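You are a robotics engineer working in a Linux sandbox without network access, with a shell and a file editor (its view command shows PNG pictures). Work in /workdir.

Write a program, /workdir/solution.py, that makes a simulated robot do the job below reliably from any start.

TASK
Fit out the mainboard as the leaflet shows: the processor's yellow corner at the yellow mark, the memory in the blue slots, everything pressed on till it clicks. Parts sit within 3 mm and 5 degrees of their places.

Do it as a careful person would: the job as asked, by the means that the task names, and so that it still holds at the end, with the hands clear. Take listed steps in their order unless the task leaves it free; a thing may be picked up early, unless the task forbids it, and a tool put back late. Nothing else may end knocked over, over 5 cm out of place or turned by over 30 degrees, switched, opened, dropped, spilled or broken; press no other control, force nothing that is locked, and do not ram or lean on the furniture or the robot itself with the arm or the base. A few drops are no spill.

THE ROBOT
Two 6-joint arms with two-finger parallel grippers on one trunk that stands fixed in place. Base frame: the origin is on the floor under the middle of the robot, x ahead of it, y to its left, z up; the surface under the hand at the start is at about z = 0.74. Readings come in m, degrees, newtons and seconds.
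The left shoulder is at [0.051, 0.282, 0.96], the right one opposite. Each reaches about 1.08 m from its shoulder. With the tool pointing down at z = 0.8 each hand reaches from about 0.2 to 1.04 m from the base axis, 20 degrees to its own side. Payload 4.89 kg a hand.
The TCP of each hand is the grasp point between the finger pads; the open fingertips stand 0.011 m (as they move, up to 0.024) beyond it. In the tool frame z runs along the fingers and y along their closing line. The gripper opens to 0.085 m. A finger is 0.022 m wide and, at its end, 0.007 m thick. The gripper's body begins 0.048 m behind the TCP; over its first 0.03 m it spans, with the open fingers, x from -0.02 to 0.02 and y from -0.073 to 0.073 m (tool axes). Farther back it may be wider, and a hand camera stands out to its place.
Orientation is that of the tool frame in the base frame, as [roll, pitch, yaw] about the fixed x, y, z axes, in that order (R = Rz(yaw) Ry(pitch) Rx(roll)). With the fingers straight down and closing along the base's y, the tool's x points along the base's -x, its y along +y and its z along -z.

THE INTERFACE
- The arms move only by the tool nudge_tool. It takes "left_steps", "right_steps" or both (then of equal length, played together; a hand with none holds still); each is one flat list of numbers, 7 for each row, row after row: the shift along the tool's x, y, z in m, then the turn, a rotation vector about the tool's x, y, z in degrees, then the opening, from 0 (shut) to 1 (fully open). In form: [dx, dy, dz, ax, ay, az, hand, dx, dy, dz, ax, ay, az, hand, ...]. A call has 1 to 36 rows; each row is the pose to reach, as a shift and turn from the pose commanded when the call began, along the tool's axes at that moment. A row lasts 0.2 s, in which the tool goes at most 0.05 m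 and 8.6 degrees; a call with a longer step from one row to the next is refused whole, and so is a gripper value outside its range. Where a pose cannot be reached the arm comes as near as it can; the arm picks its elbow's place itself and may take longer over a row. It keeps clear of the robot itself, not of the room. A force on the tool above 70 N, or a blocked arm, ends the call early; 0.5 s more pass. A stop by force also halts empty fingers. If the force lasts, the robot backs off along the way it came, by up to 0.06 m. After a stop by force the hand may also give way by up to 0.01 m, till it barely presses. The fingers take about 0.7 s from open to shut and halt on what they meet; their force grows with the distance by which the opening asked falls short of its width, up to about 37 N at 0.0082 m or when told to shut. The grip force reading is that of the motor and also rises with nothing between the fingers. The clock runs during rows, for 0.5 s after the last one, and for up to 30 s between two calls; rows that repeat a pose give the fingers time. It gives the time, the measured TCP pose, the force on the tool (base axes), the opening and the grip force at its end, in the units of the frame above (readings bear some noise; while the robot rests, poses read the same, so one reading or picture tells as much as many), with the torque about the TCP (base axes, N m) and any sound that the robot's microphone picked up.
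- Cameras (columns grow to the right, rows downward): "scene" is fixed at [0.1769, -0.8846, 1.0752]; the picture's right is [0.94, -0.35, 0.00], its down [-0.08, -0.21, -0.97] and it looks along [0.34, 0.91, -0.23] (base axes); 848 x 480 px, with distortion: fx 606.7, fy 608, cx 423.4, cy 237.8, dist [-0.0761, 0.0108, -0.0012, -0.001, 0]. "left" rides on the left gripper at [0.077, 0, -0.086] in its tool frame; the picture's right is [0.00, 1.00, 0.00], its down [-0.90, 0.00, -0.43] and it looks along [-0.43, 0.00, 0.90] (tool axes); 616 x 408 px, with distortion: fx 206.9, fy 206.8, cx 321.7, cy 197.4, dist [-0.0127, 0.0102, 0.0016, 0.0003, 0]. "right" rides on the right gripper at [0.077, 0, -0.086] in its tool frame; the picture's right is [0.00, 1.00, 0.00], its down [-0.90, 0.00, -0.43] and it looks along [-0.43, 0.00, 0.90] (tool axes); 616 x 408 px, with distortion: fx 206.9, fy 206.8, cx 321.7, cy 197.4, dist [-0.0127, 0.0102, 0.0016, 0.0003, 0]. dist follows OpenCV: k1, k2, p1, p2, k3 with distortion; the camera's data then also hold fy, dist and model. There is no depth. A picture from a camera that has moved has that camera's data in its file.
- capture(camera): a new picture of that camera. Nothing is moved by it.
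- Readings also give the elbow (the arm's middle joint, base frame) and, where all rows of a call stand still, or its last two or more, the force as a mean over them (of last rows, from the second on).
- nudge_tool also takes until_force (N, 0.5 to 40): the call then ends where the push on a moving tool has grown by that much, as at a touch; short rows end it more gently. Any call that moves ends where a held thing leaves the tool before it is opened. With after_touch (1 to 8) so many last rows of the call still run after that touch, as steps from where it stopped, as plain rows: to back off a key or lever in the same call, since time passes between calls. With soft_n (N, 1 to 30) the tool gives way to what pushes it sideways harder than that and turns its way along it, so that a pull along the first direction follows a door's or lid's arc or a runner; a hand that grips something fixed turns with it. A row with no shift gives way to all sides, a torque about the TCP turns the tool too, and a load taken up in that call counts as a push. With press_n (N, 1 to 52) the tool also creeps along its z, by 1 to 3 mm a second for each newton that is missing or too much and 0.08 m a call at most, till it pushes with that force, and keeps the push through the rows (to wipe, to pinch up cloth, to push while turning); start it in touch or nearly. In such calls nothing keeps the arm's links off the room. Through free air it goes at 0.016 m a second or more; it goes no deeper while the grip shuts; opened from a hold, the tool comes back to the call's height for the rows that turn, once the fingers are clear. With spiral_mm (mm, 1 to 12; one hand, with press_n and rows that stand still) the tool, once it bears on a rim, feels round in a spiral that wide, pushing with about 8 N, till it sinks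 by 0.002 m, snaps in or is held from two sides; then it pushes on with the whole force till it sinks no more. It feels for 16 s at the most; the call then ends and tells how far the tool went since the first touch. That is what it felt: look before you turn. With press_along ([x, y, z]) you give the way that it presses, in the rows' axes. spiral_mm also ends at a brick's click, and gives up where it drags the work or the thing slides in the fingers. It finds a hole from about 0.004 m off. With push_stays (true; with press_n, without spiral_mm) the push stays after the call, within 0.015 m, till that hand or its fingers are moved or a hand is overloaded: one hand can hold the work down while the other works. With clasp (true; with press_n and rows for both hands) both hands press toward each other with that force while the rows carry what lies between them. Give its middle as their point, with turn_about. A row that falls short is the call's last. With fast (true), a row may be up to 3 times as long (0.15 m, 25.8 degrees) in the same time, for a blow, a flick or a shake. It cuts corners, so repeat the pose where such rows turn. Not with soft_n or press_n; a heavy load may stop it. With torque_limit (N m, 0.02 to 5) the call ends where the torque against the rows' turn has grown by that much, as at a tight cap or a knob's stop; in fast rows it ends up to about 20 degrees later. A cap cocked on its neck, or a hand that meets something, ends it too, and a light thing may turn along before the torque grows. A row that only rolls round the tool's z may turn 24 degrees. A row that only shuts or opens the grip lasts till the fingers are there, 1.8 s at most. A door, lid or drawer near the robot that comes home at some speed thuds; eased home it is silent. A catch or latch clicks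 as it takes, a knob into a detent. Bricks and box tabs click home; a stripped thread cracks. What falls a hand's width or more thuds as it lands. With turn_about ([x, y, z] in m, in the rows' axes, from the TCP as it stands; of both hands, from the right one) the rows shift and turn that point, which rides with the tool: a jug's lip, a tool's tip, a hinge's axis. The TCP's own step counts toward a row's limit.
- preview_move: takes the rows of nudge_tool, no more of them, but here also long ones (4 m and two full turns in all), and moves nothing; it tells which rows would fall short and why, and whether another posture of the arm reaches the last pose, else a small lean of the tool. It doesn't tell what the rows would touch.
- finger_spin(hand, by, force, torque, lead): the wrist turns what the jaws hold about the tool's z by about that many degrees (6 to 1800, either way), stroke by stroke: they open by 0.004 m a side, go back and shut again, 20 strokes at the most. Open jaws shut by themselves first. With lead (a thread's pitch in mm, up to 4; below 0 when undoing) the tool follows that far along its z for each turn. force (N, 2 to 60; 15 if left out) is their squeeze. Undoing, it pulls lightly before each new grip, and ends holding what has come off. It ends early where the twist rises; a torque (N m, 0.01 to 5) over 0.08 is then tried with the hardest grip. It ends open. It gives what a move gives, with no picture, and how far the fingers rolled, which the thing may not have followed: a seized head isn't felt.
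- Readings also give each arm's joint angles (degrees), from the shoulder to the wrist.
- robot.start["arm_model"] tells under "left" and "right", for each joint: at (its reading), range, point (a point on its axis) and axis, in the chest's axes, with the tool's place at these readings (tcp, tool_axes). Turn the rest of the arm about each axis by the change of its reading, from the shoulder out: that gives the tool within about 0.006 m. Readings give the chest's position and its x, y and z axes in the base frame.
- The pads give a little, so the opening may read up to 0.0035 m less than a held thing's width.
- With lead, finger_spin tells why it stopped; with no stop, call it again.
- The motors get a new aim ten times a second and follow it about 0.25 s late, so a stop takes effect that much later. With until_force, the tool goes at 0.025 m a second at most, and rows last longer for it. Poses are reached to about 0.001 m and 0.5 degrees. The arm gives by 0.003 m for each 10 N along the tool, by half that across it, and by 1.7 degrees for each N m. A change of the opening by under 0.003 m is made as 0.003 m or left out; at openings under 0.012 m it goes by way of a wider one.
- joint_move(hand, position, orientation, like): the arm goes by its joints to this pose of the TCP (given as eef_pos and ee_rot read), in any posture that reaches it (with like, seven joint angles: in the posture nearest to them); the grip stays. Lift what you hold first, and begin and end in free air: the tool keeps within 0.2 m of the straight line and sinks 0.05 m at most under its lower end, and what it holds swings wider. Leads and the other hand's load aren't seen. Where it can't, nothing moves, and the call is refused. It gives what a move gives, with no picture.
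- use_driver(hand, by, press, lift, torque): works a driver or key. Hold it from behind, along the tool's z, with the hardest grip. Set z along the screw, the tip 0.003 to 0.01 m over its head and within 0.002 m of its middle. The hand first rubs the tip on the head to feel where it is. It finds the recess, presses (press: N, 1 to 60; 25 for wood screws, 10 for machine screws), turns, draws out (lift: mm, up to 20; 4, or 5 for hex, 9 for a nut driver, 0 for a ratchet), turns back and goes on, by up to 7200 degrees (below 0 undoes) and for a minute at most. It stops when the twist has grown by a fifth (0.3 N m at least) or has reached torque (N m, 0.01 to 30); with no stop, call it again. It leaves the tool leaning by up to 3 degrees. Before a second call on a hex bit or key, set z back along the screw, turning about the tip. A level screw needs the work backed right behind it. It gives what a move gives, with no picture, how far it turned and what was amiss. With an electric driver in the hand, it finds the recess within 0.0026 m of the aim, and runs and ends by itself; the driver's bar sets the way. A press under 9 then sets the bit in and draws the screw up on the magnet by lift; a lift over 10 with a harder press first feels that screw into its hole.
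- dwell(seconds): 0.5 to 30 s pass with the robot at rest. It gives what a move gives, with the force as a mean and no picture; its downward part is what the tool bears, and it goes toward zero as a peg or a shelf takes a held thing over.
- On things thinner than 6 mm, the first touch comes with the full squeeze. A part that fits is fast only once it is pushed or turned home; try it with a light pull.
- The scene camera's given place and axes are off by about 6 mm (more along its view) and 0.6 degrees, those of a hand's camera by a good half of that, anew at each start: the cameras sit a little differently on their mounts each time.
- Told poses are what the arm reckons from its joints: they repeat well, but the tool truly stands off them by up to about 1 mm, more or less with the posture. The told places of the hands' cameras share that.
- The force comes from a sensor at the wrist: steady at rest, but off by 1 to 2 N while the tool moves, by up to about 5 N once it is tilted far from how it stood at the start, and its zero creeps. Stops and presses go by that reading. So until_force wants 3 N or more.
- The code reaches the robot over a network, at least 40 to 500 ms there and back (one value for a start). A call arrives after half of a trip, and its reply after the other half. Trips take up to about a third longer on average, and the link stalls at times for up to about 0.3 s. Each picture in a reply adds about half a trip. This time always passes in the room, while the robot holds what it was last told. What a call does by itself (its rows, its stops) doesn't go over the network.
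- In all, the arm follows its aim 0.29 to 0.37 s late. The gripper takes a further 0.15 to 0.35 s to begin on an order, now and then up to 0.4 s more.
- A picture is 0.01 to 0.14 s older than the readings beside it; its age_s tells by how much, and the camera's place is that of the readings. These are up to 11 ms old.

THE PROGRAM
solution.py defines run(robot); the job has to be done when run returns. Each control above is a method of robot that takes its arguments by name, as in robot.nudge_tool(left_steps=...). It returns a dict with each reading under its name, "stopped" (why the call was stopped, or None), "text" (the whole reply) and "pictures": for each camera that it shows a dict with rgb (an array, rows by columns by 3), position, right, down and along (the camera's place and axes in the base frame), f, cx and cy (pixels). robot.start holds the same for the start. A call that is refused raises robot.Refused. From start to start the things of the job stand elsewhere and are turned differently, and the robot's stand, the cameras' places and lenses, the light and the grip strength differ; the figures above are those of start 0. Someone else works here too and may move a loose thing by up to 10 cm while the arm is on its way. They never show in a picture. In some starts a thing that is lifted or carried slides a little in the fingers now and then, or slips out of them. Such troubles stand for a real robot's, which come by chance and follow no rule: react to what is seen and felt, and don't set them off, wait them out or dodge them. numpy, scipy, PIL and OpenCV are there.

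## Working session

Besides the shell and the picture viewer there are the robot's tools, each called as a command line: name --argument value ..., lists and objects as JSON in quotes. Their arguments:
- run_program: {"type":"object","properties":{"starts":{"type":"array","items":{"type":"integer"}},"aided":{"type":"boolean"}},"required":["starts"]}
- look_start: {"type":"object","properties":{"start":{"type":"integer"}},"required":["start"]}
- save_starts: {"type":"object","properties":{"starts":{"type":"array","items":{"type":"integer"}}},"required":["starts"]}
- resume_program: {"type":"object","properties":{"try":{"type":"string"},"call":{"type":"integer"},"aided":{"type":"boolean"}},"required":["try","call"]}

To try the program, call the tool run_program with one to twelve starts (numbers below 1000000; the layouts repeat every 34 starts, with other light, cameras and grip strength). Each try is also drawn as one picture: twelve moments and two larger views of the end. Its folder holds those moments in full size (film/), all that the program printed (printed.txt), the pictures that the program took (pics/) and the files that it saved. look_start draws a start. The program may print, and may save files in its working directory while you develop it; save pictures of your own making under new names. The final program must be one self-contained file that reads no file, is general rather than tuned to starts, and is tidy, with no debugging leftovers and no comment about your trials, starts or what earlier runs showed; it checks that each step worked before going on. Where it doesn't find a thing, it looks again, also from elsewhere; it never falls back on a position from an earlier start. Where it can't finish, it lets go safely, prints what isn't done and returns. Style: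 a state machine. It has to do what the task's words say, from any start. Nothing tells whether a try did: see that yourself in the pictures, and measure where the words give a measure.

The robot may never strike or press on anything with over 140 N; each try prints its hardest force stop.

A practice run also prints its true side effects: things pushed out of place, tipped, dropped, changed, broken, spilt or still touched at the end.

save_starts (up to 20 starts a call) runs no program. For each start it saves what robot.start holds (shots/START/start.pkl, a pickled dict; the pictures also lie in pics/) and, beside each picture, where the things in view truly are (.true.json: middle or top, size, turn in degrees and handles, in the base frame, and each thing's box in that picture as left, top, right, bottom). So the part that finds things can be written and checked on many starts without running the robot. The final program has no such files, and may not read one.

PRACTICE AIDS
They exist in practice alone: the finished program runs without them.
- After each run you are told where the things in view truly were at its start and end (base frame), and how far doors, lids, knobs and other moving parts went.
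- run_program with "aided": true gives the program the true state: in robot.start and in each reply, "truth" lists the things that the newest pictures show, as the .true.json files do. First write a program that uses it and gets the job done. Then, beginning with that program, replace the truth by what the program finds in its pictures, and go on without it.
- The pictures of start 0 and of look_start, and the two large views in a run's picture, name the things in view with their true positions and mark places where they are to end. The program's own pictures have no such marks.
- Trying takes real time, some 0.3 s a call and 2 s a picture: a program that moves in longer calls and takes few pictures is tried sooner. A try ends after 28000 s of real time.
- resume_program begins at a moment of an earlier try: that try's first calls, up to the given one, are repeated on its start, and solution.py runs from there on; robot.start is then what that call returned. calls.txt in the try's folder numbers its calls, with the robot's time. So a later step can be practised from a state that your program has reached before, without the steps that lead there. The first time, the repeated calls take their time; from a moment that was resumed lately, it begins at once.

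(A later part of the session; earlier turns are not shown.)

run_program --starts '[45,83,50,51,52,89]' --aided true

```text
start 45: the program ran to its end; ended at 1050 s after 476 calls; force stops 0; side effects: none; picture: runs/019_start45/film.png
truly, at the start (base frame, m): processor middle [0.513, -0.249, 0.756], turned -90.0 degrees; processor heat sink middle [0.726, -0.272, 0.758], turned -88.0 degrees; coin cell middle [0.511, -0.297, 0.751], turned -97.0 degrees; push pin middle [0.623, -0.375, 0.762], turned -90.0 degrees; push pin middle [0.663, -0.375, 0.762], turned -90.0 degrees; push pin middle [0.703, -0.375, 0.762], turned -90.0 degrees; push pin middle [0.743, -0.375, 0.762], turned -90.0 degrees; cooler fan middle [0.615, -0.277, 0.747], turned -105.0 degrees; memory stick middle [0.723, 0.269, 0.76], turned -90.0 degrees; memory stick middle [0.723, 0.233, 0.76], turned -90.0 degrees; memory stick middle [0.723, 0.197, 0.76], turned -90.0 degrees; memory stick middle [0.723, 0.161, 0.76], turned -90.0 degrees; red video card middle [0.574, 0.223, 0.784], turned -90.0 degrees; blue network card middle [0.516, 0.235, 0.784], turned -90.0 degrees; security module middle [0.518, 0.147, 0.757], turned -90.0 degrees; narrow heat sink middle [0.498, -0.103, 0.752], turned 132.0 degrees
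truly, at the end (base frame, m): processor middle [0.513, -0.249, 0.756], turned -90.0 degrees; processor heat sink middle [0.726, -0.272, 0.758], turned -88.0 degrees; coin cell middle [0.563, -0.062, 0.765], turned -19.0 degrees; push pin middle [0.623, -0.375, 0.762], turned -90.0 degrees; push pin middle [0.663, -0.375, 0.762], turned -90.0 degrees; push pin middle [0.703, -0.375, 0.762], turned -90.0 degrees; push pin middle [0.743, -0.375, 0.762], turned -90.0 degrees; cooler fan middle [0.615, -0.277, 0.747], turned -105.0 degrees; memory stick middle [0.723, 0.269, 0.76], turned -90.0 degrees; memory stick middle [0.705, 0.051, 0.778], turned -90.0 degrees; memory stick middle [0.669, 0.117, 0.742], turned -91.0 degrees; memory stick middle [0.705, -0.131, 0.778], turned -90.0 degrees; red video card middle [0.607, 0.008, 0.803], turned -90.0 degrees; blue network card middle [0.565, 0.042, 0.803], turned -90.0 degrees; security module middle [0.559, -0.022, 0.776], turned -90.0 degrees; narrow heat sink middle [0.498, -0.103, 0.752], turned 132.0 degrees
calls 476 time 1049.6

start 83: the program ran to its end; ended at 1510 s after 740 calls; force stops 0; side effects: none; picture: runs/019_start83/film.png
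truly, at the start (base frame, m): processor middle [0.466, -0.15, 0.756], turned -88.0 degrees; processor heat sink middle [0.647, -0.155, 0.758], turned -96.0 degrees; coin cell middle [0.462, -0.197, 0.751], turned -100.0 degrees; push pin middle [0.573, -0.275, 0.762], turned -90.0 degrees; push pin middle [0.613, -0.275, 0.762], turned -90.0 degrees; push pin middle [0.653, -0.275, 0.762], turned -90.0 degrees; push pin middle [0.693, -0.275, 0.762], turned -90.0 degrees; cooler fan middle [0.852, -0.137, 0.747], turned 105.0 degrees; memory stick middle [0.673, 0.369, 0.76], turned -90.0 degrees; memory stick middle [0.673, 0.333, 0.76], turned -90.0 degrees; memory stick middle [0.673, 0.297, 0.76], turned -90.0 degrees; memory stick middle [0.673, 0.261, 0.76], turned -90.0 degrees; red video card middle [0.524, 0.323, 0.784], turned -90.0 degrees; blue network card middle [0.466, 0.335, 0.784], turned -90.0 degrees; security module middle [0.468, 0.247, 0.757], turned -90.0 degrees; narrow heat sink middle [0.462, 0.173, 0.752], turned -70.0 degrees
truly, at the end (base frame, m): processor middle [0.466, -0.15, 0.756], turned -88.0 degrees; processor heat sink middle [0.647, -0.155, 0.758], turned -96.0 degrees; coin cell middle [0.513, 0.038, 0.765], turned -16.0 degrees; push pin middle [0.573, -0.275, 0.762], turned -90.0 degrees; push pin middle [0.613, -0.275, 0.762], turned -90.0 degrees; push pin middle [0.653, -0.275, 0.762], turned -90.0 degrees; push pin middle [0.693, -0.275, 0.762], turned -90.0 degrees; cooler fan middle [0.852, -0.137, 0.747], turned 105.0 degrees; memory stick middle [0.673, 0.369, 0.76], turned -90.0 degrees; memory stick middle [0.655, 0.151, 0.778], turned -90.0 degrees; memory stick middle [0.655, 0.13, 0.779], turned -90.0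 degrees; memory stick middle [0.655, -0.031, 0.778], turned -90.0 degrees; red video card middle [0.557, 0.108, 0.803], turned -90.0 degrees; blue network card middle [0.515, 0.142, 0.803], turned -90.0 degrees; security module middle [0.509, 0.078, 0.776], turned 89.0 degrees; narrow heat sink middle [0.462, 0.173, 0.752], turned -70.0 degrees
truly, parts that move: small cooler rotor turns from 0 (shut) to 360 (open) degrees: -0 at the start, -0 to -0 on the way, -0 at the end
calls 740 time 1510.0

start 50: the program ran to its end; ended at 772 s after 431 calls; force stops 0; side effects: none; picture: runs/019_start50/film.png
truly, at the start (base frame, m): processor middle [0.365, -0.153, 0.756], turned -107.0 degrees; processor heat sink middle [0.675, -0.259, 0.758], turned 95.0 degrees; coin cell middle [0.353, -0.208, 0.752], turned -91.0 degrees; push pin middle [0.473, -0.275, 0.762], turned -90.0 degrees; push pin middle [0.513, -0.275, 0.762], turned -90.0 degrees; push pin middle [0.553, -0.275, 0.762], turned -90.0 degrees; push pin middle [0.593, -0.275, 0.762], turned -90.0 degrees; cooler fan middle [0.634, -0.111, 0.747], turned -180.0 degrees; memory stick middle [0.573, 0.369, 0.76], turned -90.0 degrees; memory stick middle [0.573, 0.333, 0.76], turned -90.0 degrees; memory stick middle [0.573, 0.297, 0.76], turned -90.0 degrees; memory stick middle [0.573, 0.261, 0.76], turned -90.0 degrees; red video card middle [0.424, 0.323, 0.784], turned -90.0 degrees; blue network card middle [0.366, 0.335, 0.784], turned -90.0 degrees; security module middle [0.368, 0.247, 0.757], turned -90.0 degrees; narrow heat sink middle [0.322, 0.186, 0.752], turned -64.0 degrees
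truly, at the end (base frame, m): processor middle [0.365, -0.153, 0.756], turned -107.0 degrees; processor heat sink middle [0.675, -0.259, 0.758], turned 95.0 degrees; coin cell middle [0.413, 0.038, 0.765], turned -75.0 degrees; push pin middle [0.473, -0.275, 0.762], turned -90.0 degrees; push pin middle [0.513, -0.275, 0.762], turned -90.0 degrees; push pin middle [0.553, -0.275, 0.762], turned -90.0 degrees; push pin middle [0.593, -0.275, 0.762], turned -90.0 degrees; cooler fan middle [0.634, -0.111, 0.747], turned -180.0 degrees; memory stick middle [0.573, 0.369, 0.76], turned -90.0 degrees; memory stick middle [0.555, 0.151, 0.778], turned -90.0 degrees; memory stick middle [0.555, 0.131, 0.778], turned -90.0 degrees; memory stick middle [0.555, -0.032, 0.778], turned -90.0 degrees; red video card middle [0.457, 0.108, 0.803], turned -90.0 degrees; blue network card middle [0.415, 0.142, 0.803], turned -90.0 degrees; security module middle [0.409, 0.078, 0.776], turned 90.0 degrees; narrow heat sink middle [0.322, 0.186, 0.752], turned -64.0 degrees
calls 431 time 772.2

start 51: the program ran to its end; ended at 1750 s after 850 calls; force stops 1, the hardest at 70 N; side effects: none; picture: runs/019_start51/film.png
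truly, at the start (base frame, m): processor middle [0.467, -0.2, 0.756], turned -102.0 degrees; processor heat sink middle [0.597, -0.192, 0.758], turned 116.0 degrees; coin cell middle [0.437, -0.253, 0.745], turned -104.0 degrees; push pin middle [0.573, -0.325, 0.762], turned -90.0 degrees; push pin middle [0.613, -0.325, 0.762], turned -90.0 degrees; push pin middle [0.653, -0.325, 0.762], turned -90.0 degrees; push pin middle [0.693, -0.325, 0.762], turned -90.0 degrees; cooler fan middle [0.746, -0.165, 0.747], turned -92.0 degrees; memory stick middle [0.673, 0.319, 0.76], turned -90.0 degrees; memory stick middle [0.673, 0.283, 0.76], turned -90.0 degrees; memory stick middle [0.673, 0.247, 0.76], turned -90.0 degrees; memory stick middle [0.673, 0.211, 0.76], turned -90.0 degrees; red video card middle [0.524, 0.273, 0.784], turned -90.0 degrees; blue network card middle [0.466, 0.285, 0.784], turned -90.0 degrees; security module middle [0.468, 0.197, 0.757], turned -90.0 degrees; narrow heat sink middle [0.477, 0.396, 0.752], turned 57.0 degrees
truly, at the end (base frame, m): processor middle [0.467, -0.2, 0.756], turned -102.0 degrees; processor heat sink middle [0.596, -0.234, 0.758], turned 92.0 degrees; coin cell middle [0.426, -0.246, 0.75], turned -42.0 degrees; push pin middle [0.573, -0.325, 0.762], turned -90.0 degrees; push pin middle [0.613, -0.325, 0.762], turned -90.0 degrees; push pin middle [0.653, -0.325, 0.762], turned -90.0 degrees; push pin middle [0.693, -0.325, 0.762], turned -90.0 degrees; cooler fan middle [0.746, -0.165, 0.747], turned -92.0 degrees; memory stick middle [0.673, 0.319, 0.76], turned -90.0 degrees; memory stick middle [0.663, 0.175, 0.742], turned -107.0 degrees; memory stick middle [0.655, 0.081, 0.778], turned -90.0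 degrees; memory stick middle [0.655, -0.081, 0.778], turned -90.0 degrees; red video card middle [0.557, 0.058, 0.803], turned -90.0 degrees; blue network card middle [0.515, 0.092, 0.803], turned -90.0 degrees; security module middle [0.509, 0.028, 0.776], turned -90.0 degrees; narrow heat sink middle [0.477, 0.396, 0.752], turned 57.0 degrees
calls 850 time 1750.2

start 52: the program ran to its end; ended at 973 s after 553 calls; force stops 0; side effects: none; picture: runs/019_start52/film.png
truly, at the start (base frame, m): processor middle [0.566, -0.109, 0.756], turned -91.0 degrees; processor heat sink middle [0.699, -0.137, 0.758], turned 24.0 degrees; coin cell middle [0.553, -0.157, 0.752], turned -100.0 degrees; push pin middle [0.673, -0.225, 0.762], turned -90.0 degrees; push pin middle [0.713, -0.225, 0.762], turned -90.0 degrees; push pin middle [0.753, -0.225, 0.762], turned -90.0 degrees; push pin middle [0.793, -0.225, 0.762], turned -90.0 degrees; cooler fan middle [0.817, -0.107, 0.747], turned -180.0 degrees; memory stick middle [0.773, 0.419, 0.76], turned -90.0 degrees; memory stick middle [0.773, 0.383, 0.76], turned -90.0 degrees; memory stick middle [0.773, 0.347, 0.76], turned -90.0 degrees; memory stick middle [0.773, 0.311, 0.76], turned -90.0 degrees; red video card middle [0.624, 0.373, 0.784], turned -90.0 degrees; blue network card middle [0.566, 0.385, 0.784], turned -90.0 degrees; security module middle [0.568, 0.297, 0.757], turned -90.0 degrees; narrow heat sink middle [0.516, 0.367, 0.752], turned 33.0 degrees
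truly, at the end (base frame, m): processor middle [0.566, -0.109, 0.756], turned -91.0 degrees; processor heat sink middle [0.699, -0.137, 0.758], turned 24.0 degrees; coin cell middle [0.613, 0.088, 0.765], turned -114.0 degrees; push pin middle [0.673, -0.225, 0.762], turned -90.0 degrees; push pin middle [0.713, -0.225, 0.762], turned -90.0 degrees; push pin middle [0.753, -0.225, 0.762], turned -90.0 degrees; push pin middle [0.793, -0.225, 0.762], turned -90.0 degrees; cooler fan middle [0.817, -0.107, 0.747], turned -180.0 degrees; memory stick middle [0.773, 0.42, 0.759], turned -90.0 degrees; memory stick middle [0.755, 0.201, 0.779], turned -90.0 degrees; memory stick middle [0.755, 0.18, 0.778], turned -90.0 degrees; memory stick middle [0.755, 0.019, 0.778], turned -90.0 degrees; red video card middle [0.657, 0.158, 0.803], turned -90.0 degrees; blue network card middle [0.615, 0.192, 0.803], turned -90.0 degrees; security module middle [0.609, 0.128, 0.776], turned -89.0 degrees; narrow heat sink middle [0.516, 0.367, 0.752], turned 33.0 degrees
calls 553 time 973.0

start 89: the program ran to its end; ended at 903 s after 417 calls; force stops 0; side effects: none; picture: runs/019_start89/film.png
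truly, at the start (base frame, m): processor middle [0.41, -0.194, 0.756], turned -71.0 degrees; processor heat sink middle [0.64, -0.207, 0.758], turned -162.0 degrees; coin cell middle [0.402, -0.26, 0.752], turned -93.0 degrees; push pin middle [0.523, -0.325, 0.762], turned -90.0 degrees; push pin middle [0.563, -0.325, 0.762], turned -90.0 degrees; push pin middle [0.603, -0.325, 0.762], turned -90.0 degrees; push pin middle [0.643, -0.325, 0.762], turned -90.0 degrees; cooler fan middle [0.742, -0.326, 0.747], turned 151.0 degrees; memory stick middle [0.623, 0.319, 0.76], turned -90.0 degrees; memory stick middle [0.623, 0.283, 0.76], turned -90.0 degrees; memory stick middle [0.623, 0.247, 0.76], turned -90.0 degrees; memory stick middle [0.623, 0.211, 0.76], turned -90.0 degrees; red video card middle [0.474, 0.273, 0.784], turned -90.0 degrees; blue network card middle [0.416, 0.285, 0.784], turned -90.0 degrees; security module middle [0.418, 0.197, 0.757], turned -90.0 degrees; narrow heat sink middle [0.368, -0.03, 0.752], turned 104.0 degrees
truly, at the end (base frame, m): processor middle [0.41, -0.194, 0.756], turned -71.0 degrees; processor heat sink middle [0.64, -0.207, 0.758], turned -162.0 degrees; coin cell middle [0.463, -0.012, 0.765], turned -121.0 degrees; push pin middle [0.523, -0.325, 0.762], turned -90.0 degrees; push pin middle [0.563, -0.325, 0.762], turned -90.0 degrees; push pin middle [0.603, -0.325, 0.762], turned -90.0 degrees; push pin middle [0.643, -0.325, 0.762], turned -90.0 degrees; cooler fan middle [0.742, -0.326, 0.747], turned 151.0 degrees; memory stick middle [0.623, 0.319, 0.76], turned -90.0 degrees; memory stick middle [0.605, 0.101, 0.778], turned -90.0 degrees; memory stick middle [0.605, 0.08, 0.778], turned -90.0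 degrees; memory stick middle [0.605, -0.081, 0.778], turned -90.0 degrees; red video card middle [0.507, 0.058, 0.803], turned -90.0 degrees; blue network card middle [0.465, 0.092, 0.803], turned -90.0 degrees; security module middle [0.459, 0.028, 0.776], turned -89.0 degrees; narrow heat sink middle [0.368, -0.03, 0.752], turned 104.0 degrees
calls 417 time 902.8
```

```bash
cd /workdir/dev; python3 st.py 019 all; ./rg 019_start51 55 330 "search|weighed|grip . [1-9]|== " | cut -c1-140 | head -70
```

```text
019_start45 476 coi61:lFpMiu22 mem139:lpi21 mem164:lpi(slip)lFpR(slid)lpR(slid)lpR(slid)lpR(slid)lpR(slid)SKIP! mem292:lpi(slip)lFpMi21 sec376:lpi(slip)lpi21 net419:lpi(short)Mi9 vid451:lpi14
019_start50 431 coi61:lFp(short)lpMiu22 mem144:lpi21 mem171:lpi21 mem197:lpi21 sec218:lpi(slip)lFpi14 net300:lpi9 vid322:lpi(slip)lFpMHMi14
019_start51 850 coi61:lFp(closed)lFpR(slid)lFp(met)lp(met)lp(closed)lFp(met)SKIP! mem342:lpi(slip)lFpi21 mem517:lpi(stands)Mi21 mem556:lpi(slip)lFpR(slid)lpR(slid)lpR(slid)lpR(slid)lpR(slid)SKIP! sec657:lpi21 net684:lpi(stands)Mi9 vid719:lpi(slip)lFpMHMi14
019_start52 553 coi61:lFpMiu22 mem140:lpi21 mem167:lpi(slip)lFpMHMi21 mem274:lpi(slip)lFpR(slid)lpMHMi21 sec393:lpi(slip)lpi21 net438:lpi(slip)lFpMi9 vid527:lpi14
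019_start83 740 coi63:lFpMLlpiu22 mem159:lpi21 mem186:lpi(slip)lFpMH(slip)lFpMHMi14 mem348:lpi21 sec372:lpi(slip)lFpMLlpMHM(slip)lFpLlpMHMi21 net601:lpi9 vid625:lpi(slip)lFpMHMi14
019_start89 417 coi62:lFpMiu22 mem136:lpi(slip)lpi21 mem178:lpi21 mem203:lpi(slip)lpi21 sec245:lpi(slip)lFpMHMi14 net347:lp(slip)lpi(short)Mi9 vid393:lpi14
61 end 
68 fit_at [-150.5 -269.4 7.6 y7.8 t14.8] q0.17 moved 13.3 16.7
68 end [-149.8 -271.2 -5.6 y0.0 t0.0] T [-26.4 7.9 -12.1] yaw -14.0 tilt 25.0
106 fit_at [-174.9 -263.3 -15.6 y91.5 t18.7] q0.62 moved 1.1 18.9
106 end [-174.9 -263.3 -15.6 y91.5 t18.7] T [-0.9 -0.3 -2. ] yaw -14.0 tilt 25.0
106 plan_route r(w20.0 o42 y-43 t6 c0.3+7.1)=>r(w20.0 o26 y15 t15 c0.5+7.1)
108 refine [-174.9 -263.5 -15.6 y-43.5 t18.7] q0.87 moved 0.2 0.0
110 feel r 51 5N -> True [-174.4 -267.1 5.0 y-42.4 t6.3] w42.2 c 0
112 grip r 0.0 -> 3.1
112 !! Setback('the fingers closed to 3.1 mm instead of 20.0 mm') ['[-194.3 469.6 241.1 y0.4 t0.1]', '[-174.1 -267.1 8.2 y-42.6 t6.4]']
112 end [-174.9 -263.5 -15.6 y-43.5 t18.7] T [-1.8 -0.1 10. ] yaw 57.0 tilt 96.0
114 end [-174.9 -263.3 -15.6 y-43.5 t18.7] T [-11.9 6.7 3. ] yaw 48.0 tilt 90.0
120 fit_at [-165.5 -263.4 -16.7 y-43.9 t0.0] q0.12 moved 9.9 18.7
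120 end [-174.9 -263.3 -15.6 y-43.5 t18.7] T [-11.9 6.7 3. ] yaw 48.0 tilt 90.0
158 fit_at [-86.3 -229.1 -1.7 y25.9 t90.1] q0.44 moved 0.5 176.4
170 fit_at [-134.8 -280.3 -17.6 y-30.6 t18.6] q0.25 moved 0.9 23.9
182 fit_at [-47.2 -224.7 1.0 y-168.2 t90.0] q0.52 moved 5.2 160.2
182 end [-47.2 -224.7 1.0 y-168.2 t90.0] T [-139.8 -33.2 -12. ] yaw 48.0 tilt 90.0
182 plan_route NONE
182 plan_fetch NONE
182 end [-47.2 -224.7 1.0 y-168.2 t90.0] T [-139.8 -33.2 -12. ] yaw 48.0 tilt 90.0
183 grip r 0.0 -> 0.0
186 feel r 32 5N -> True [-39.3 -242.8 37.0 y41.6 t20.1] w0.0 c 0
188 feel r 74 9N -> False [-89.2 -187.8 36.9 y41.6 t20.1] w0.0 c 0
189 !! Setback('the fingers could not get around it') ['[-192.7 469.9 240.6 y-0.1 t0.4]', '[-87.3 -189.7 38.2 y41.6 t20.1]']
189 end [-97.1 -169.7 1.0 y-168.2 t90.0] T [-89.9 -88.2 -12. ] yaw 48.0 tilt 90.0
191 end [-97.1 -169.7 1.0 y-168.2 t90.0] T [-89.9 -88.2 -12. ] yaw 48.0 tilt 90.0
197 fit_at [-96.5 -166.9 1.9 y-167.2 t90.0] q0.00 moved 2.9 1.0
197 end [-97.1 -169.7 1.0 y-168.2 t90.0] T [-89.9 -88.2 -12. ] yaw 48.0 tilt 90.0
235 fit_at [-69.5 -221.7 -4.1 y33.2 t90.0] q0.43 moved 0.9 148.9
253 fit_at [-56.4 -222.4 5.9 y12.7 t90.1] q0.51 moved 0.9 168.2
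253 end [-56.4 -222.4 5.9 y12.7 t90.1] T [-131.2 -32.3 -16.9] yaw 48.0 tilt 90.0
253 plan_route r(w20.0 o42 y115 t52 c8.1+7.1)=>r(w20.0 o26 y-0 t60 c8.7+7.1)
256 refine [-56.1 -222.6 5.9 y12.7 t90.1] q0.12 moved 0.3 0.0
257 feel r 51 5N -> True [-82.8 -264.0 40.7 y115.6 t52.3] w41.5 c 0
257 !! Setback('the fingers met something on their way') ['[-193.0 469.7 239.3 y0.0 t0.1]', '[-82.8 -264.0 40.7 y115.6 t52.3]']
257 end [-56.1 -222.6 5.9 y-32.3 t90.1] T [-131.5 -32.1 -16.9] yaw 48.0 tilt 90.0
259 end [-56.4 -222.4 5.9 y-32.3 t90.1] T [-131.2 -32.3 -16.9] yaw 48.0 tilt 90.0
265 fit_at [-52.5 -221.4 5.8 y16.7 t90.0] q0.52 moved 4.1 45.2
265 end [-52.5 -221.4 5.8 y16.7 t90.0] T [-135.2 -33.3 -16.8] yaw 48.0 tilt 90.0
265 plan_route r(w20.0 o27 y-73 t60 c10.4+4.1)->-
268 refine [-52.5 -221.4 5.8 y16.7 t90.0] q0.01 moved 0.0 0.0
272 feel r 45 5N -> True [-94.9 -243.5 33.3 y-73.3 t60.1] w26.9 c 0
272 !! Setback('the fingers met something on their way') ['[-193.0 469.7 239.4 y0.0 t0.1]', '[-94.9 -243.5 33.3 y-73.3 t60.1]']
272 end [-52.5 -221.4 5.8 y-13.3 t90.0] T [-135.2 -33.3 -16.9] yaw 48.0 tilt 90.0
274 end [-52.5 -221.4 5.8 y-13.3 t90.0] T [-135.2 -33.3 -16.8] yaw 48.0 tilt 90.0
281 fit_at [-51.2 -222.6 5.9 y20.1 t90.1] q0.51 moved 1.9 30.2
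281 end [-51.2 -222.6 5.9 y20.1 t90.1] T [-136.6 -32.2 -17. ] yaw 48.0 tilt 90.0
281 plan_route r(w20.0 o33 y-70 t60 c9.8+3.3)->-
284 refine [-51.2 -222.5 5.9 y20.1 t90.1] q0.03 moved 0.0 0.0
287 feel r 45 5N -> True [-68.2 -230.1 17.4 y-69.9 t60.2] w32.6 c 0
289 grip r 0.0 -> 0.0
289 !! Setback('the fingers closed to 0.0 mm instead of 20.0 mm') ['[-193.3 469.7 239.4 y-0.1 t0.1]', '[-69.7 -229.8 21.5 y-69.7 t60.7]']
289 end [-51.2 -222.5 5.9 y170.1 t90.1] T [-136.6 -32.2 -17. ] yaw 48.0 tilt 90.0
291 end [-51.2 -222.6 5.9 y170.1 t90.1] T [-136.6 -32.2 -17. ] yaw 48.0 tilt 90.0
298 fit_at [-52.0 -225.5 5.8 y7.5 t90.0] q0.11 moved 3.3 150.2
298 end [-51.2 -222.6 5.9 y170.1 t90.1] T [-136.6 -32.2 -17. ] yaw 48.0 tilt 90.0
```

```bash
cd /workdir/dev; ls; wc -l src/*.py; ls /workdir
```

```text
I.npy
Z.npy
_tmp.py
ba.pkl
ba.py
base0.py
build.py
cal6.py
core.py
crop.py
dbg.py
drops.py
edit.py
ev.py
ev1.py
ev2.py
ev3.py
frame.py
geo.py
harness.py
hts.py
late.py
marks.npy
marks.py
mem.py
mk
mock.py
mont.py
py
q.py
quick.py
r5l.pkl
r6.pkl
r7l.pkl
rg
rk.py
sab.py
sh
side.py
slips.py
src
st.py
sv.py
sweep.py
t_err.py
t_model.py
t_phys.py
t_survey.py
tab.py
tr
trace.py
viz.py
   357 src/a_geometry.py
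   222 src/b1_models.py
    22 src/b2_marks.py
   265 src/c1_vision.py
   259 src/c2_search.py
   200 src/d_hand.py
    64 src/e_board.py
   112 src/f_bench.py
   234 src/g_plan.py
   521 src/h_job.py
  2256 total
dev
pics
runs
shots
solution.py
start0
```

```bash
cd /workdir/dev; cat src/h_job.py
```

```text
# ---------------------------------------------------------------------------------- the job

TOUCH, NUDGE, PULL = 5, 9, 30    # newtons
PRESSES, PUSHES = (14, 21, 28), (22, 34)    # newtons, with a part in the fingers and under them
# Hand poses over the board (the left hand's; the right's are mirrored): place, roll, pitch, yaw.
CALIBRATION_POSES = [(30, 0, 90, 20, 0, 0), (20, 30, 75, 0, 0, 60), (10, 0, 80, 0, 0, 0),
                     (20, -30, 75, 0, 0, -60), (0, 0, 90, 0, -20, 0), (30, -10, 85, -30, 0, 0)]
SURVEY_PLACES = [(-133, 130), (7, 150), (127, 150), (127, 320), (7, 320), (-133, 320)]
BENCH_REACH = (350, 480)    # how far from the board things are looked for
# Where around its seat a part that does not go in is tried.
FEELERS = [(0, 0), (0.9, 0), (-0.9, 0), (0, 0.9), (0, -0.9)]
RESTING = doubt((8, 8, 0.25), (0.2, 0.2, 15))


class State(Enum):
    FIND_BOARD = auto()
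    CALIBRATE = auto()
    SURVEY = auto()
    CHOOSE = auto()
    LOCATE = auto()
    SEARCH = auto()
    PICK = auto()
    SLIDE_OUT = auto()
    MEASURE = auto()
    SET_DOWN = auto()
    LAY_DOWN = auto()
    HAND_OVER = auto()
    INSERT = auto()
    PUSH_HOME = auto()
    RECOVER = auto()
    FINISH = auto()
    DONE = auto()


class Job:
    """The state machine: each state is a method that does its step and names the next state."""

    PATIENCE = 12    # setbacks that are borne on one part

    def __init__(self, robot):
        self.troubles = (Setback, robot.Refused)
        self.bench = Bench(robot)
        self.todo = [(kind, seat) for kind in KINDS for seat in kind.seats]
        self.part = self.seat = self.route = self.source = None
        self.first_views, self.origins, self.tried = [], {}, []
        self.setbacks = self.pushes = self.slides = 0

    def run(self):
        state = State.FIND_BOARD
        while state is not State.DONE:
            try:
                state = getattr(self, state.name.lower())()
            except self.troubles as trouble:
                print(f'{self.part.kind.name if self.part else "survey"}, {state.name}: {trouble}')
                self.setbacks += 1
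                state = State.RECOVER if self.setbacks <= self.PATIENCE else State.FINISH

    # -- getting to know the bench

    def find_board(self):
        bench, views = self.bench, []
        for hand in bench.hands:
            hand.move(shift(z=max(1070 - spot(hand.pose)[Z], 0)) @ hand.pose)
        for x, y in ((520, 230), (680, 200), (420, 160), (600, 330)):
            for hand in bench.hands:
                hand.move(shift(x + 15 * self.setbacks, hand.outward * y, 1070))
            views = views[-2:] + [hand.look() for hand in bench.hands]
            fits = search(BOARD, views, [], (600, 0, bench.table), 350, attitudes())
            if fits and fits[0].quality > 0.13:
                bench.board = levelled(fits[0].pose)
                bench.fixtures, bench.parts = [Body(BOARD, bench.board)], []
                return State.CALIBRATE
        raise Setback('the mainboard is not in sight')

    def calibrate(self):
        """Measures each camera's mount on the board, and ties both arms to the board."""
        bench = self.bench
        for hand in bench.hands:
            bench.rest(hand.other)
            views = []
            for pose in np.multiply(CALIBRATION_POSES, [1, hand.outward] * 3):
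                pose = bench.board @ shift(*pose[:3]) @ turn('xyz', pose[3:])
                bench.travel(hand, bench.viewpoint(hand, pose))
                views.append(hand.look())
            mount, board = calibrate(views, bench.board)
            if hand is bench.hands[0]:
                bench.board = board
            hand.mount, hand.frame = hand.mount @ mount, bench.board @ inv(board) @ hand.frame
        bench.table = spot(bench.board)[Z] - BOARD_HEIGHT
        bench.fixtures = [Body(BOARD, bench.board)]
        return State.SURVEY

    def overview(self, offset=(0, 0, 0)):
        """Pictures of the whole bench."""
        bench, views = self.bench, []
        for hand in bench.hands[::-1]:
            bench.rest(hand.other)
            hand.opening = SPAN
            for x, y in SURVEY_PLACES:
                pose = bench.board @ shift(x, hand.outward * y, 185) @ shift(*offset)
                bench.travel(hand, bench.viewpoint(hand, pose))
                views.append(hand.look())
        return views

    def survey(self):
        """Finds the leaflet, the racks with their parts, and the parts that lie loose."""
        racked = {kind for rack in RACKS for kind, _ in rack.stock}
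        missing = [LEAFLET, *RACKS[::-1], *(kind for kind, _ in self.todo if kind not in racked)]
        for offset in ((0, 0, 0), (-50, 60, -20), (-25, -60, 30)):
            views = self.overview(offset)
            self.first_views = self.first_views if any(offset) else views
            missing = [thing for thing in missing if not self.discover(thing, views)]
            if not missing:
                self.origins = {part: part.body for part in self.bench.parts}
                return State.CHOOSE
        raise Setback('some things are not in sight')

    def discover(self, thing, views):
        bench = self.bench
        centre = spot(bench.board, (0, 0, -BOARD_HEIGHT))
        reach, ways, least = BENCH_REACH, attitudes(), 0.23
        if thing is LEAFLET:
            shape, centre, reach = LEAFLET_FOOT, centre + [270, 0, 0], (140, 350)
            ways = [way for way in ways if abs(yaw_of(way)) < 40]
        elif thing in RACKS:
            shape = thing.stocked
        else:
            shape, least = thing.shape, thing.quality
            ways = attitudes(max(thing.symmetry, thing.lookalikes))
        fits = search(shape, views, bench.things(), centre, reach, ways)
        if not fits or fits[0].quality < least:
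            return False
        pose = shift(*spot(fits[0].pose)[:2], bench.table) @ turn('z', yaw_of(fits[0].pose))
        if thing is LEAFLET:
            bench.fixtures.append(Body(LEAFLET, pose))
        elif thing in RACKS:
            bench.fixtures.append(Body(thing.shape, pose))
            bench.parts += [Part(kind, pose @ shift(*place)) for kind, place in thing.stock]
        else:
            bench.parts.append(Part(thing, right_way_round(thing, pose, views, bench.things())))
        return True

    # -- finding the next part

    def choose(self):
        if not self.todo:
            return State.FINISH
        kind, place = self.todo[0]
        self.seat = self.bench.board @ shift(*place)
        self.part = min((part for part in self.bench.parts if part.kind is kind and not part.seated),
                        key=lambda part: norm(part.middle - spot(self.seat)))
        self.source, self.tried = self.part.pose, []
        self.setbacks = self.pushes = self.slides = 0
        return State.LOCATE

    def locate(self):
        """Takes a close look at the part where it is thought to be."""
        part, kind = self.part, self.part.kind
        fit = self.inspect(part.pose)
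        miss = apart(fit.pose, part.pose, kind.shape.middle)[0]
        undisturbed = miss < 4 and not self.setbacks
        if miss > 17 or fit.quality < kind.quality * (0.7 if undisturbed else 1):
            return State.SEARCH
        return self.found_at(fit.pose)

    def search(self):
        """Looks for a part that was moved or has fallen, by what has changed since the survey."""
        bench, kind = self.bench, self.part.kind
        gone = [body for part, body in self.origins.items() if part.seated or part is self.part]
        known = [body for body in gone if spot(body.pose)[Z] > bench.table + 10]
        known += [part.body for part in bench.parts if part.seated]
        changes = Changes(self.first_views, self.overview(), bench.table + 12, bench.things(self.part),
                          gone, known, self.origins[self.part])
        best = Fit(None, 0)
        for guess in self.guesses(changes):
            fit = self.inspect(guess)
            plain = kind.stands and tilt_of(fit.pose) < 3 and fit.quality > 1.3 * kind.quality
            best = max(best, fit if plain else changes.weighed(kind.shape, fit), key=quality)
            if best.quality > kind.quality:
                break
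        if best.quality < 0.6 * kind.quality:
            raise Setback('it is not in sight')
        return self.found_at(best.pose)

    def guesses(self, changes):
        """Poses that a lost part may have: where something is new, along its way, or anywhere."""
        bench, part, kind = self.bench, self.part, self.part.kind
        centre = spot(bench.board, (0, 0, -BOARD_HEIGHT))

        def finds(views, place, reach, fallen=True):
            fit = search_part(kind, views, bench.things(part), (*place[:2], bench.table), reach,
                              fallen and changes)
            return [fit.pose] * int(fit.quality > 0.55 * kind.quality)

        hints = list(changes.places(lattice(BENCH_REACH, 4) + centre, 4 + self.setbacks))
        hints.insert(1 if self.tried else 0, part.middle)
        for place in hints:
            yield from finds(self.look_around(place), place, 30 + kind.shape.radius)
        for place in (part.middle, spot(self.source), spot(bench.board, (SOCKET_X, 0, 15))):
            views = self.look_around(place, 90, 140 - 5 * self.setbacks)
            yield from finds(views, place, 60)
            yield from finds(views, place, 140)
        yield from finds(changes.views, centre, BENCH_REACH, fallen=not kind.stands)

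    def found_at(self, pose):
        self.part.pose = pose
        return State.PUSH_HOME if self.at_seat() and self.pushes < 3 else State.PICK

    def inspect(self, guess):
        """The part's pose near a guess, from close pictures."""
        kind = self.part.kind
        views = self.look_around(spot(guess, kind.shape.middle))
        fit = self.fit_at(guess, views)
        return Fit(right_way_round(kind, fit.pose, views, self.bench.things(self.part)), fit.quality)

    def look_around(self, point, spread=55, height=85):
        """Pictures of a place from three sides, by the nearer hand."""
        bench, views = self.bench, []
        hand = bench.nearer_hand(point)
        bench.rest(hand.other)
        hand.opening = SPAN
        for x, y in (40 + spread / 2, spread), (40 + spread / 2, -spread), (50 - spread, 0):
            bench.travel(hand, bench.viewpoint(hand, shift(*point + [x, hand.outward * y, height])))
            views.append(hand.look())
        return views

    def fit_at(self, guess, views):
        """Fits the part near a guess; as resting flat unless the pictures clearly say no."""
        shape, guise, others = self.part.kind.shape, self.part.kind.guise, self.bench.things(self.part)
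        free = max((refine(*guise(guess @ alias), views, others) for alias in self.part.kind.aliases),
                   key=quality)
        beside = shift(*step_between(guess, free.pose, shape.middle)[:2]) @ guess
        starts = [bedded(shape, pose, others) for pose in (guess, beside, free.pose)]
        fits = [refine(*guise(pose), views, others, RESTING) for pose in starts] + [free]
        return fits[np.argmax(np.multiply([fit.quality for fit in fits], (1.3, 1.3, 1.15, 1)))]

    def seat_for(self, pose):
        """The seat, turned so as to be nearest to a pose of the part."""
        return min(self.seat @ self.part.kind.turns, key=lambda seat: apart(seat, pose)[1])

    def at_seat(self):
        """Whether the part is so close to its seat that it can be pressed home from there."""
        part, seat = self.part, self.seat_for(self.part.pose)
        offset, play = spot(part.pose) - spot(seat), 6 if part.kind.sunken else 2.5
        return (norm(offset[:2]) < play and offset[Z] < part.kind.catch + 2
                and apart(seat, part.pose)[1] < 2.5 * play)

    # -- taking it

    def holds(self, grasps):
        """Pairs of hand and grasp; the farther hand and grasps that have failed cost more."""
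        holds, nearer = [], self.bench.nearer_hand(self.part.middle)
        for grasp in grasps:
            cost = grasp.cost + sum(1.0 + 0.7 * np.allclose(grasp.hold[:3, :3], old.hold[:3, :3], atol=0.1)
                                    for old in self.tried[1:] if abs(old.width - grasp.width) < 1)
            holds += [(hand, grasp._replace(cost=cost + (hand is not nearer))) for hand in self.bench.hands]
        return holds

    def pick(self):
        part, bench, at_seat = self.part, self.bench, self.at_seat()
        self.route = plan_route(bench, part, self.seat, self.holds(grasps_of(part.kind)))
        if not self.route and sum(old.askew for old in self.tried) < 2 + 2 * self.slides:
            self.route = plan_fetch(part.body, bench.things(part), self.holds(askew_grasps(part)))
        if not self.route:
            return State.SLIDE_OUT
        stand = self.route.start
        self.source = part.pose = stand.pose
        self.tried.append(stand.grasp)
        if len(self.tried) > self.PATIENCE:
            return State.FINISH
        bench.rest(stand.hand.other)
        self.aim(stand)
        self.seize(stand)
        if not stand.hand.draw(30, PULL):
            part.hand_to(None)
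            if not at_seat:
                raise Setback('it does not come free')
            self.let_go(stand.hand, stand.opening)
            return self.tick_off()
        self.pushes = 0
        if not self.route.goal:
            return State.LAY_DOWN
        return self.next_leg() if tilt_of(stand.pose) < 3 else State.MEASURE

    def slide_out(self):
        """Pushes a part that the fingers cannot get around into the open, with their tips."""
        part, bench = self.part, self.bench
        choices = list(islice(shoves(bench, part), 1 + self.slides % 4))
        self.slides += 1
        if choices:
            stand, stroke = choices[-1]
            hand = stand.hand
            bench.rest(hand.other)
            hand.grip(0)
            bench.travel(hand, shift(z=30) @ stand.grasp.hold)
            hand.feel(32.5, TOUCH, slow=33)
            hand.move(shift(z=0.5) @ hand.pose)
            start = hand.pose
            hand.feel(norm(stroke), NUDGE, (*unit(stroke), 0), slow=0)
            self.source = part.pose = shift(*step_between(start, hand.pose)[:2]) @ part.pose
            hand.move(shift(*-3 * unit(stroke), 1) @ hand.pose)
        raise Setback('the fingers could not get around it')

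    def aim(self, stand):
        """Brings the open hand before the part, and makes sure that the part is still there."""
        hand, part, others = stand.hand, self.part, self.bench.things(self.part)
        hand.opening = stand.opening
        self.bench.travel(hand, part.pose @ stand.grasp.hold @ shift(z=APPROACH))
        shape, pose = part.kind.guise(part.pose)
        fit = refine(shape, pose, [hand.look()], others, doubt((0.25, 0.5, 0.05), 0.1, hand.pose), (2, 1))
        if fit.quality < 0.4 * part.kind.quality and not part.holder and self.setbacks < 2:
            raise Setback('it is no longer where it was seen')
        if apart(fit.pose, pose)[0] < 2:
            part.pose = fit.pose @ inv(pose) @ part.pose
        hand.settle(part.pose @ stand.grasp.hold @ shift(z=APPROACH))

    def seize(self, stand):
        hand, grasp, kind = stand.hand, stand.grasp, self.part.kind
        target, scant = self.part.pose @ grasp.hold, grasp.scant and not self.part.holder
        if hand.feel(APPROACH + 6 * scant, TOUCH, -target[:3, Z], slow=14 + 6 * scant):
            if spot(inv(target) @ hand.pose)[Z] > 2.5:
                raise Setback('the fingers met something on their way')
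            # The fingertips advance as they shut; around a thin part they are to brush the ground.
            advance = fingertip(grasp.width) - fingertip(stand.opening)
            hand.play([shift(z=-1.5 if scant else advance + 0.3) @ hand.pose] * 2)
        hand.grip(0)
        widths = [grip.width for grip in kind.grips] if kind.sunken else [grasp.width]
        fitting = grasp.askew or any(-2.2 < hand.width - width < 2.6 for width in widths)
        if hand.width < 0.5 or not fitting:
            raise Setback(f'the fingers closed to {hand.width:.1f} mm instead of {grasp.width:.1f} mm')
        self.part.hand_to(hand)

    def measure(self):
        """Holds the part over the board, where both cameras see how it sits in the fingers."""
        part, bench = self.part, self.bench
        hand, shape, side = part.holder, part.kind.shape, -part.holder.outward
        station = bench.board @ shift(-65, 0, 105)
        facing = turn('z', side * (35 if hand.width < 15 and shape.radius > 40 else 55))
        pose = station @ facing @ shift(*-spot(part.place, shape.middle))
        while not bench.is_free(hand, pose, pose, 12) and pose[Z, 3] < bench.table + 300:
            station, pose = shift(z=15) @ station, shift(z=15) @ pose
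        bench.travel(hand, pose)
        hand.other.opening = 15
        beside = station @ shift(40, side * 100, -15) @ turn('x', -side * 40) @ shift(z=fingertip(0))
        while not bench.is_free(hand.other, shift(z=60) @ beside, beside, 5) and apart(beside, station)[0] < 220:
            beside = shift(y=side * 15, z=4) @ beside
        bench.travel(hand.other, beside)
        views = [hand.look(), hand.other.look()]
        held = register(views[0], bench.board) @ hand.pose
        register(views[1], bench.board)
        bench.rest(hand.other)
        fit = fit_in_hand(part.kind, held, part.place, views)
        if fit.quality < 0.6 * part.kind.quality:
            return State.LAY_DOWN
        part.place = inv(held) @ right_way_round(part.kind, fit.pose, views, [])
        return self.next_leg()

    def next_leg(self):
        """Plans on from the way in which the part now sits in the fingers."""
        part, hand = self.part, self.part.holder
        self.route = plan_route(self.bench, part, self.seat, [(hand, Grasp(inv(part.place), hand.width))])
        if not self.route.goal:
            return State.LAY_DOWN
        if self.route.final:
            return State.INSERT
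        return State.HAND_OVER if self.route.taker else State.SET_DOWN

    # -- changing the grasp

    def set_down(self):
        goal = self.route.goal
        self.bench.travel(goal.hand, shift(z=45) @ goal.pose @ goal.grasp.hold)
        if not goal.hand.feel(53, TOUCH):
            raise Setback('it does not meet the table')
        self.let_go(goal.hand, goal.opening)
        self.source = self.part.pose = goal.pose
        return State.LOCATE

    def lay_down(self):
        """Puts whatever the hand holds on a bare spot of the table, whichever way up."""
        part, hand = self.part, self.part.holder
        self.bench.rest(hand.other)
        # A lying part is easiest to take up when its top points at the robot.
        heading = -np.degrees(np.arctan2(-part.place[Y, Z], 0.1 - part.place[X, Z]))
        patch = free_patch(self.bench, part) @ turn('z', np.clip(heading, -110, 110))
        self.bench.travel(hand, shift(z=140) @ patch @ shift(*-spot(part.place, part.kind.shape.middle)[:2]))
        hand.move(shift(z=30 - fall_height(part.kind.shape, part.pose, self.bench.things(part))) @ hand.pose)
        hand.feel(50, TOUCH, slow=36)
        self.let_go(hand, hand.width + 14)
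        self.source = part.pose
        return State.LOCATE

    def hand_over(self):
        giver, taker = self.route.goal, self.route.taker
        self.bench.travel(giver.hand, giver.pose @ giver.grasp.hold)
        taker.hand.opening = taker.opening
        self.bench.travel(taker.hand, self.part.pose @ taker.grasp.hold @ shift(z=2 * APPROACH))
        taker.hand.move(self.part.pose @ taker.grasp.hold @ shift(z=APPROACH))
        self.aim(taker)
        self.seize(taker)
        self.let_go(giver.hand, giver.opening, 2 * APPROACH)
        self.bench.rest(giver.hand)
        return State.MEASURE

    @staticmethod
    def let_go(hand, opening, distance=APPROACH):
        if hand.load:
            sunken = hand.load.kind.sunken
            hand.load.hand_to(None)
            if sunken:
                hand.grip(hand.width + 0.8)    # the pads guide it down
        hand.grip(opening)
        hand.feel(distance, 20, hand.pose[:3, Z], slow=0)

    # -- fitting it

    def insert(self):
        """Lowers the part into its seat and, where the fingers have room, presses it home."""
        part, goal = self.part, self.route.goal
        hand, kind = goal.hand, part.kind
        seated = shift(z=-kind.catch) @ goal.pose
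        self.bench.travel(hand, shift(z=kind.rim + 16) @ seated @ goal.grasp.hold)
        home = inv(register(hand.look(), self.bench.board)) @ seated @ goal.grasp.hold
        level, clicks = spot(home)[Z], hand.clicks
        for x, y in FEELERS if self.setbacks else FEELERS[:1]:
            hand.settle(shift(x, y, kind.rim + 9) @ home)
            if not hand.feel(kind.rim + 17, TOUCH if kind.sunken else NUDGE):
                raise Setback('it does not meet its seat')
            height = spot(hand.pose)[Z] - level
            if hand.clicks > clicks:
                break
            if height < kind.catch + 1.5:
                if kind.sunken:
                    hand.settle(shift(x, y, height + 0.6) @ home)
                    break
                if (hand.press(level, PRESSES if kind.clicks else PRESSES[:1])
                        or spot(hand.pose)[Z] - level < max(height - 2, 1)):
                    break
            hand.move(shift(z=8) @ hand.pose)
        else:
            raise Setback(f'it stands {height:.1f} mm above its seat')
        self.let_go(hand, goal.opening)
        self.source = part.pose = seated
        return self.tick_off() if kind.clicks and hand.clicks > clicks else State.PUSH_HOME

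    def push_home(self):
        """Presses the part on with the shut fingers; where no click is due, touch and sight decide."""
        part, bench, kind = self.part, self.bench, self.part.kind
        hand = min(bench.hands, key=lambda hand: norm(spot(hand.pose) - part.middle))
        seat, others = self.seat_for(part.pose), bench.things(part)
        offset = step_between(seat, part.pose, kind.shape.middle)[:2] * kind.sunken
        clicks, heights = hand.clicks, []
        self.pushes += 1
        bench.rest(hand.other)
        hand.grip(0)
        for x, y in kind.push_at:
            home = pushing_pose(hand, Body(kind.shape, seat), (x, y, 0), others)
            level = spot(home)[Z]
            bench.travel(hand, shift(*offset, kind.rim + 6) @ home)
            if hand.feel(kind.rim + 12, TOUCH) and kind.sunken and self.pushes > 1:
                hand.rub(-offset, self.pushes - 0.5)
                hand.feel(8, TOUCH)
            if spot(hand.pose)[Z] - level < (kind.catch + 2 if kind.clicks else 1):
                hand.press(level, PUSHES if kind.clicks else PRESSES[-1:])
            heights.append(spot(hand.pose)[Z] - level)
            hand.move(shift(z=APPROACH) @ home)
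            if kind.clicks and hand.clicks > clicks:
                return self.tick_off()
        view = hand.look()
        if kind.clicks and hand.clicks == clicks and not (kind.sunken and self.pushes > 2):
            raise Setback('it does not click')
        register(view, bench.board)
        distance, angle = apart(refine(kind.shape, seat, [view], others, RESTING).pose, seat)
        if not -3 < max(heights) < 0.7 or distance > 2 or angle > 3:
            raise Setback(f'it is {max(heights):.1f} mm above and {distance:.1f} mm beside its place')
        return self.tick_off()

    def tick_off(self):
        self.part.pose, self.part.seated = self.seat_for(self.part.pose), True
        self.todo.pop(0)
        return State.CHOOSE

    # -- when things go wrong, and at the end

    def recover(self):
        """Frees the empty hands, and takes the part up again from wherever it is now."""
        part = self.part
        for hand in self.bench.hands:
            if not hand.load and spot(hand.pose)[Z] < self.bench.table + 240:
                self.let_go(hand, max(hand.opening, hand.width + 5 * (hand.opening == 0)))
        if not part:
            return State.FIND_BOARD
        if part.holder:
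            self.bench.rest(part.holder.other)
            part.holder.draw(25, PULL)
            return State.MEASURE
        if norm(step_between(part.pose, self.source)[:2]) < 3:
            part.pose = self.source
        else:
            drop = fall_height(part.kind.shape, part.pose, self.bench.things(part))
            part.pose = shift(z=-drop) @ part.pose
        return State.LOCATE

    def finish(self):
        """Lets go of what is still held, takes the hands clear and tells what is left undone."""
        for hand in sorted(self.bench.hands, key=lambda hand: bool(hand.load)):
            try:
                if hand.load:
                    self.lay_down()
                self.bench.rest(hand)
            except self.troubles as trouble:
                print(f'the {hand.side} hand stays where it is: {trouble}')
        if self.todo:
            print('not fitted:', ', '.join(kind.name for kind, _ in self.todo))
        else:
            print('the mainboard is fitted out')
        return State.DONE


def run(robot):
    Job(robot).run()
```

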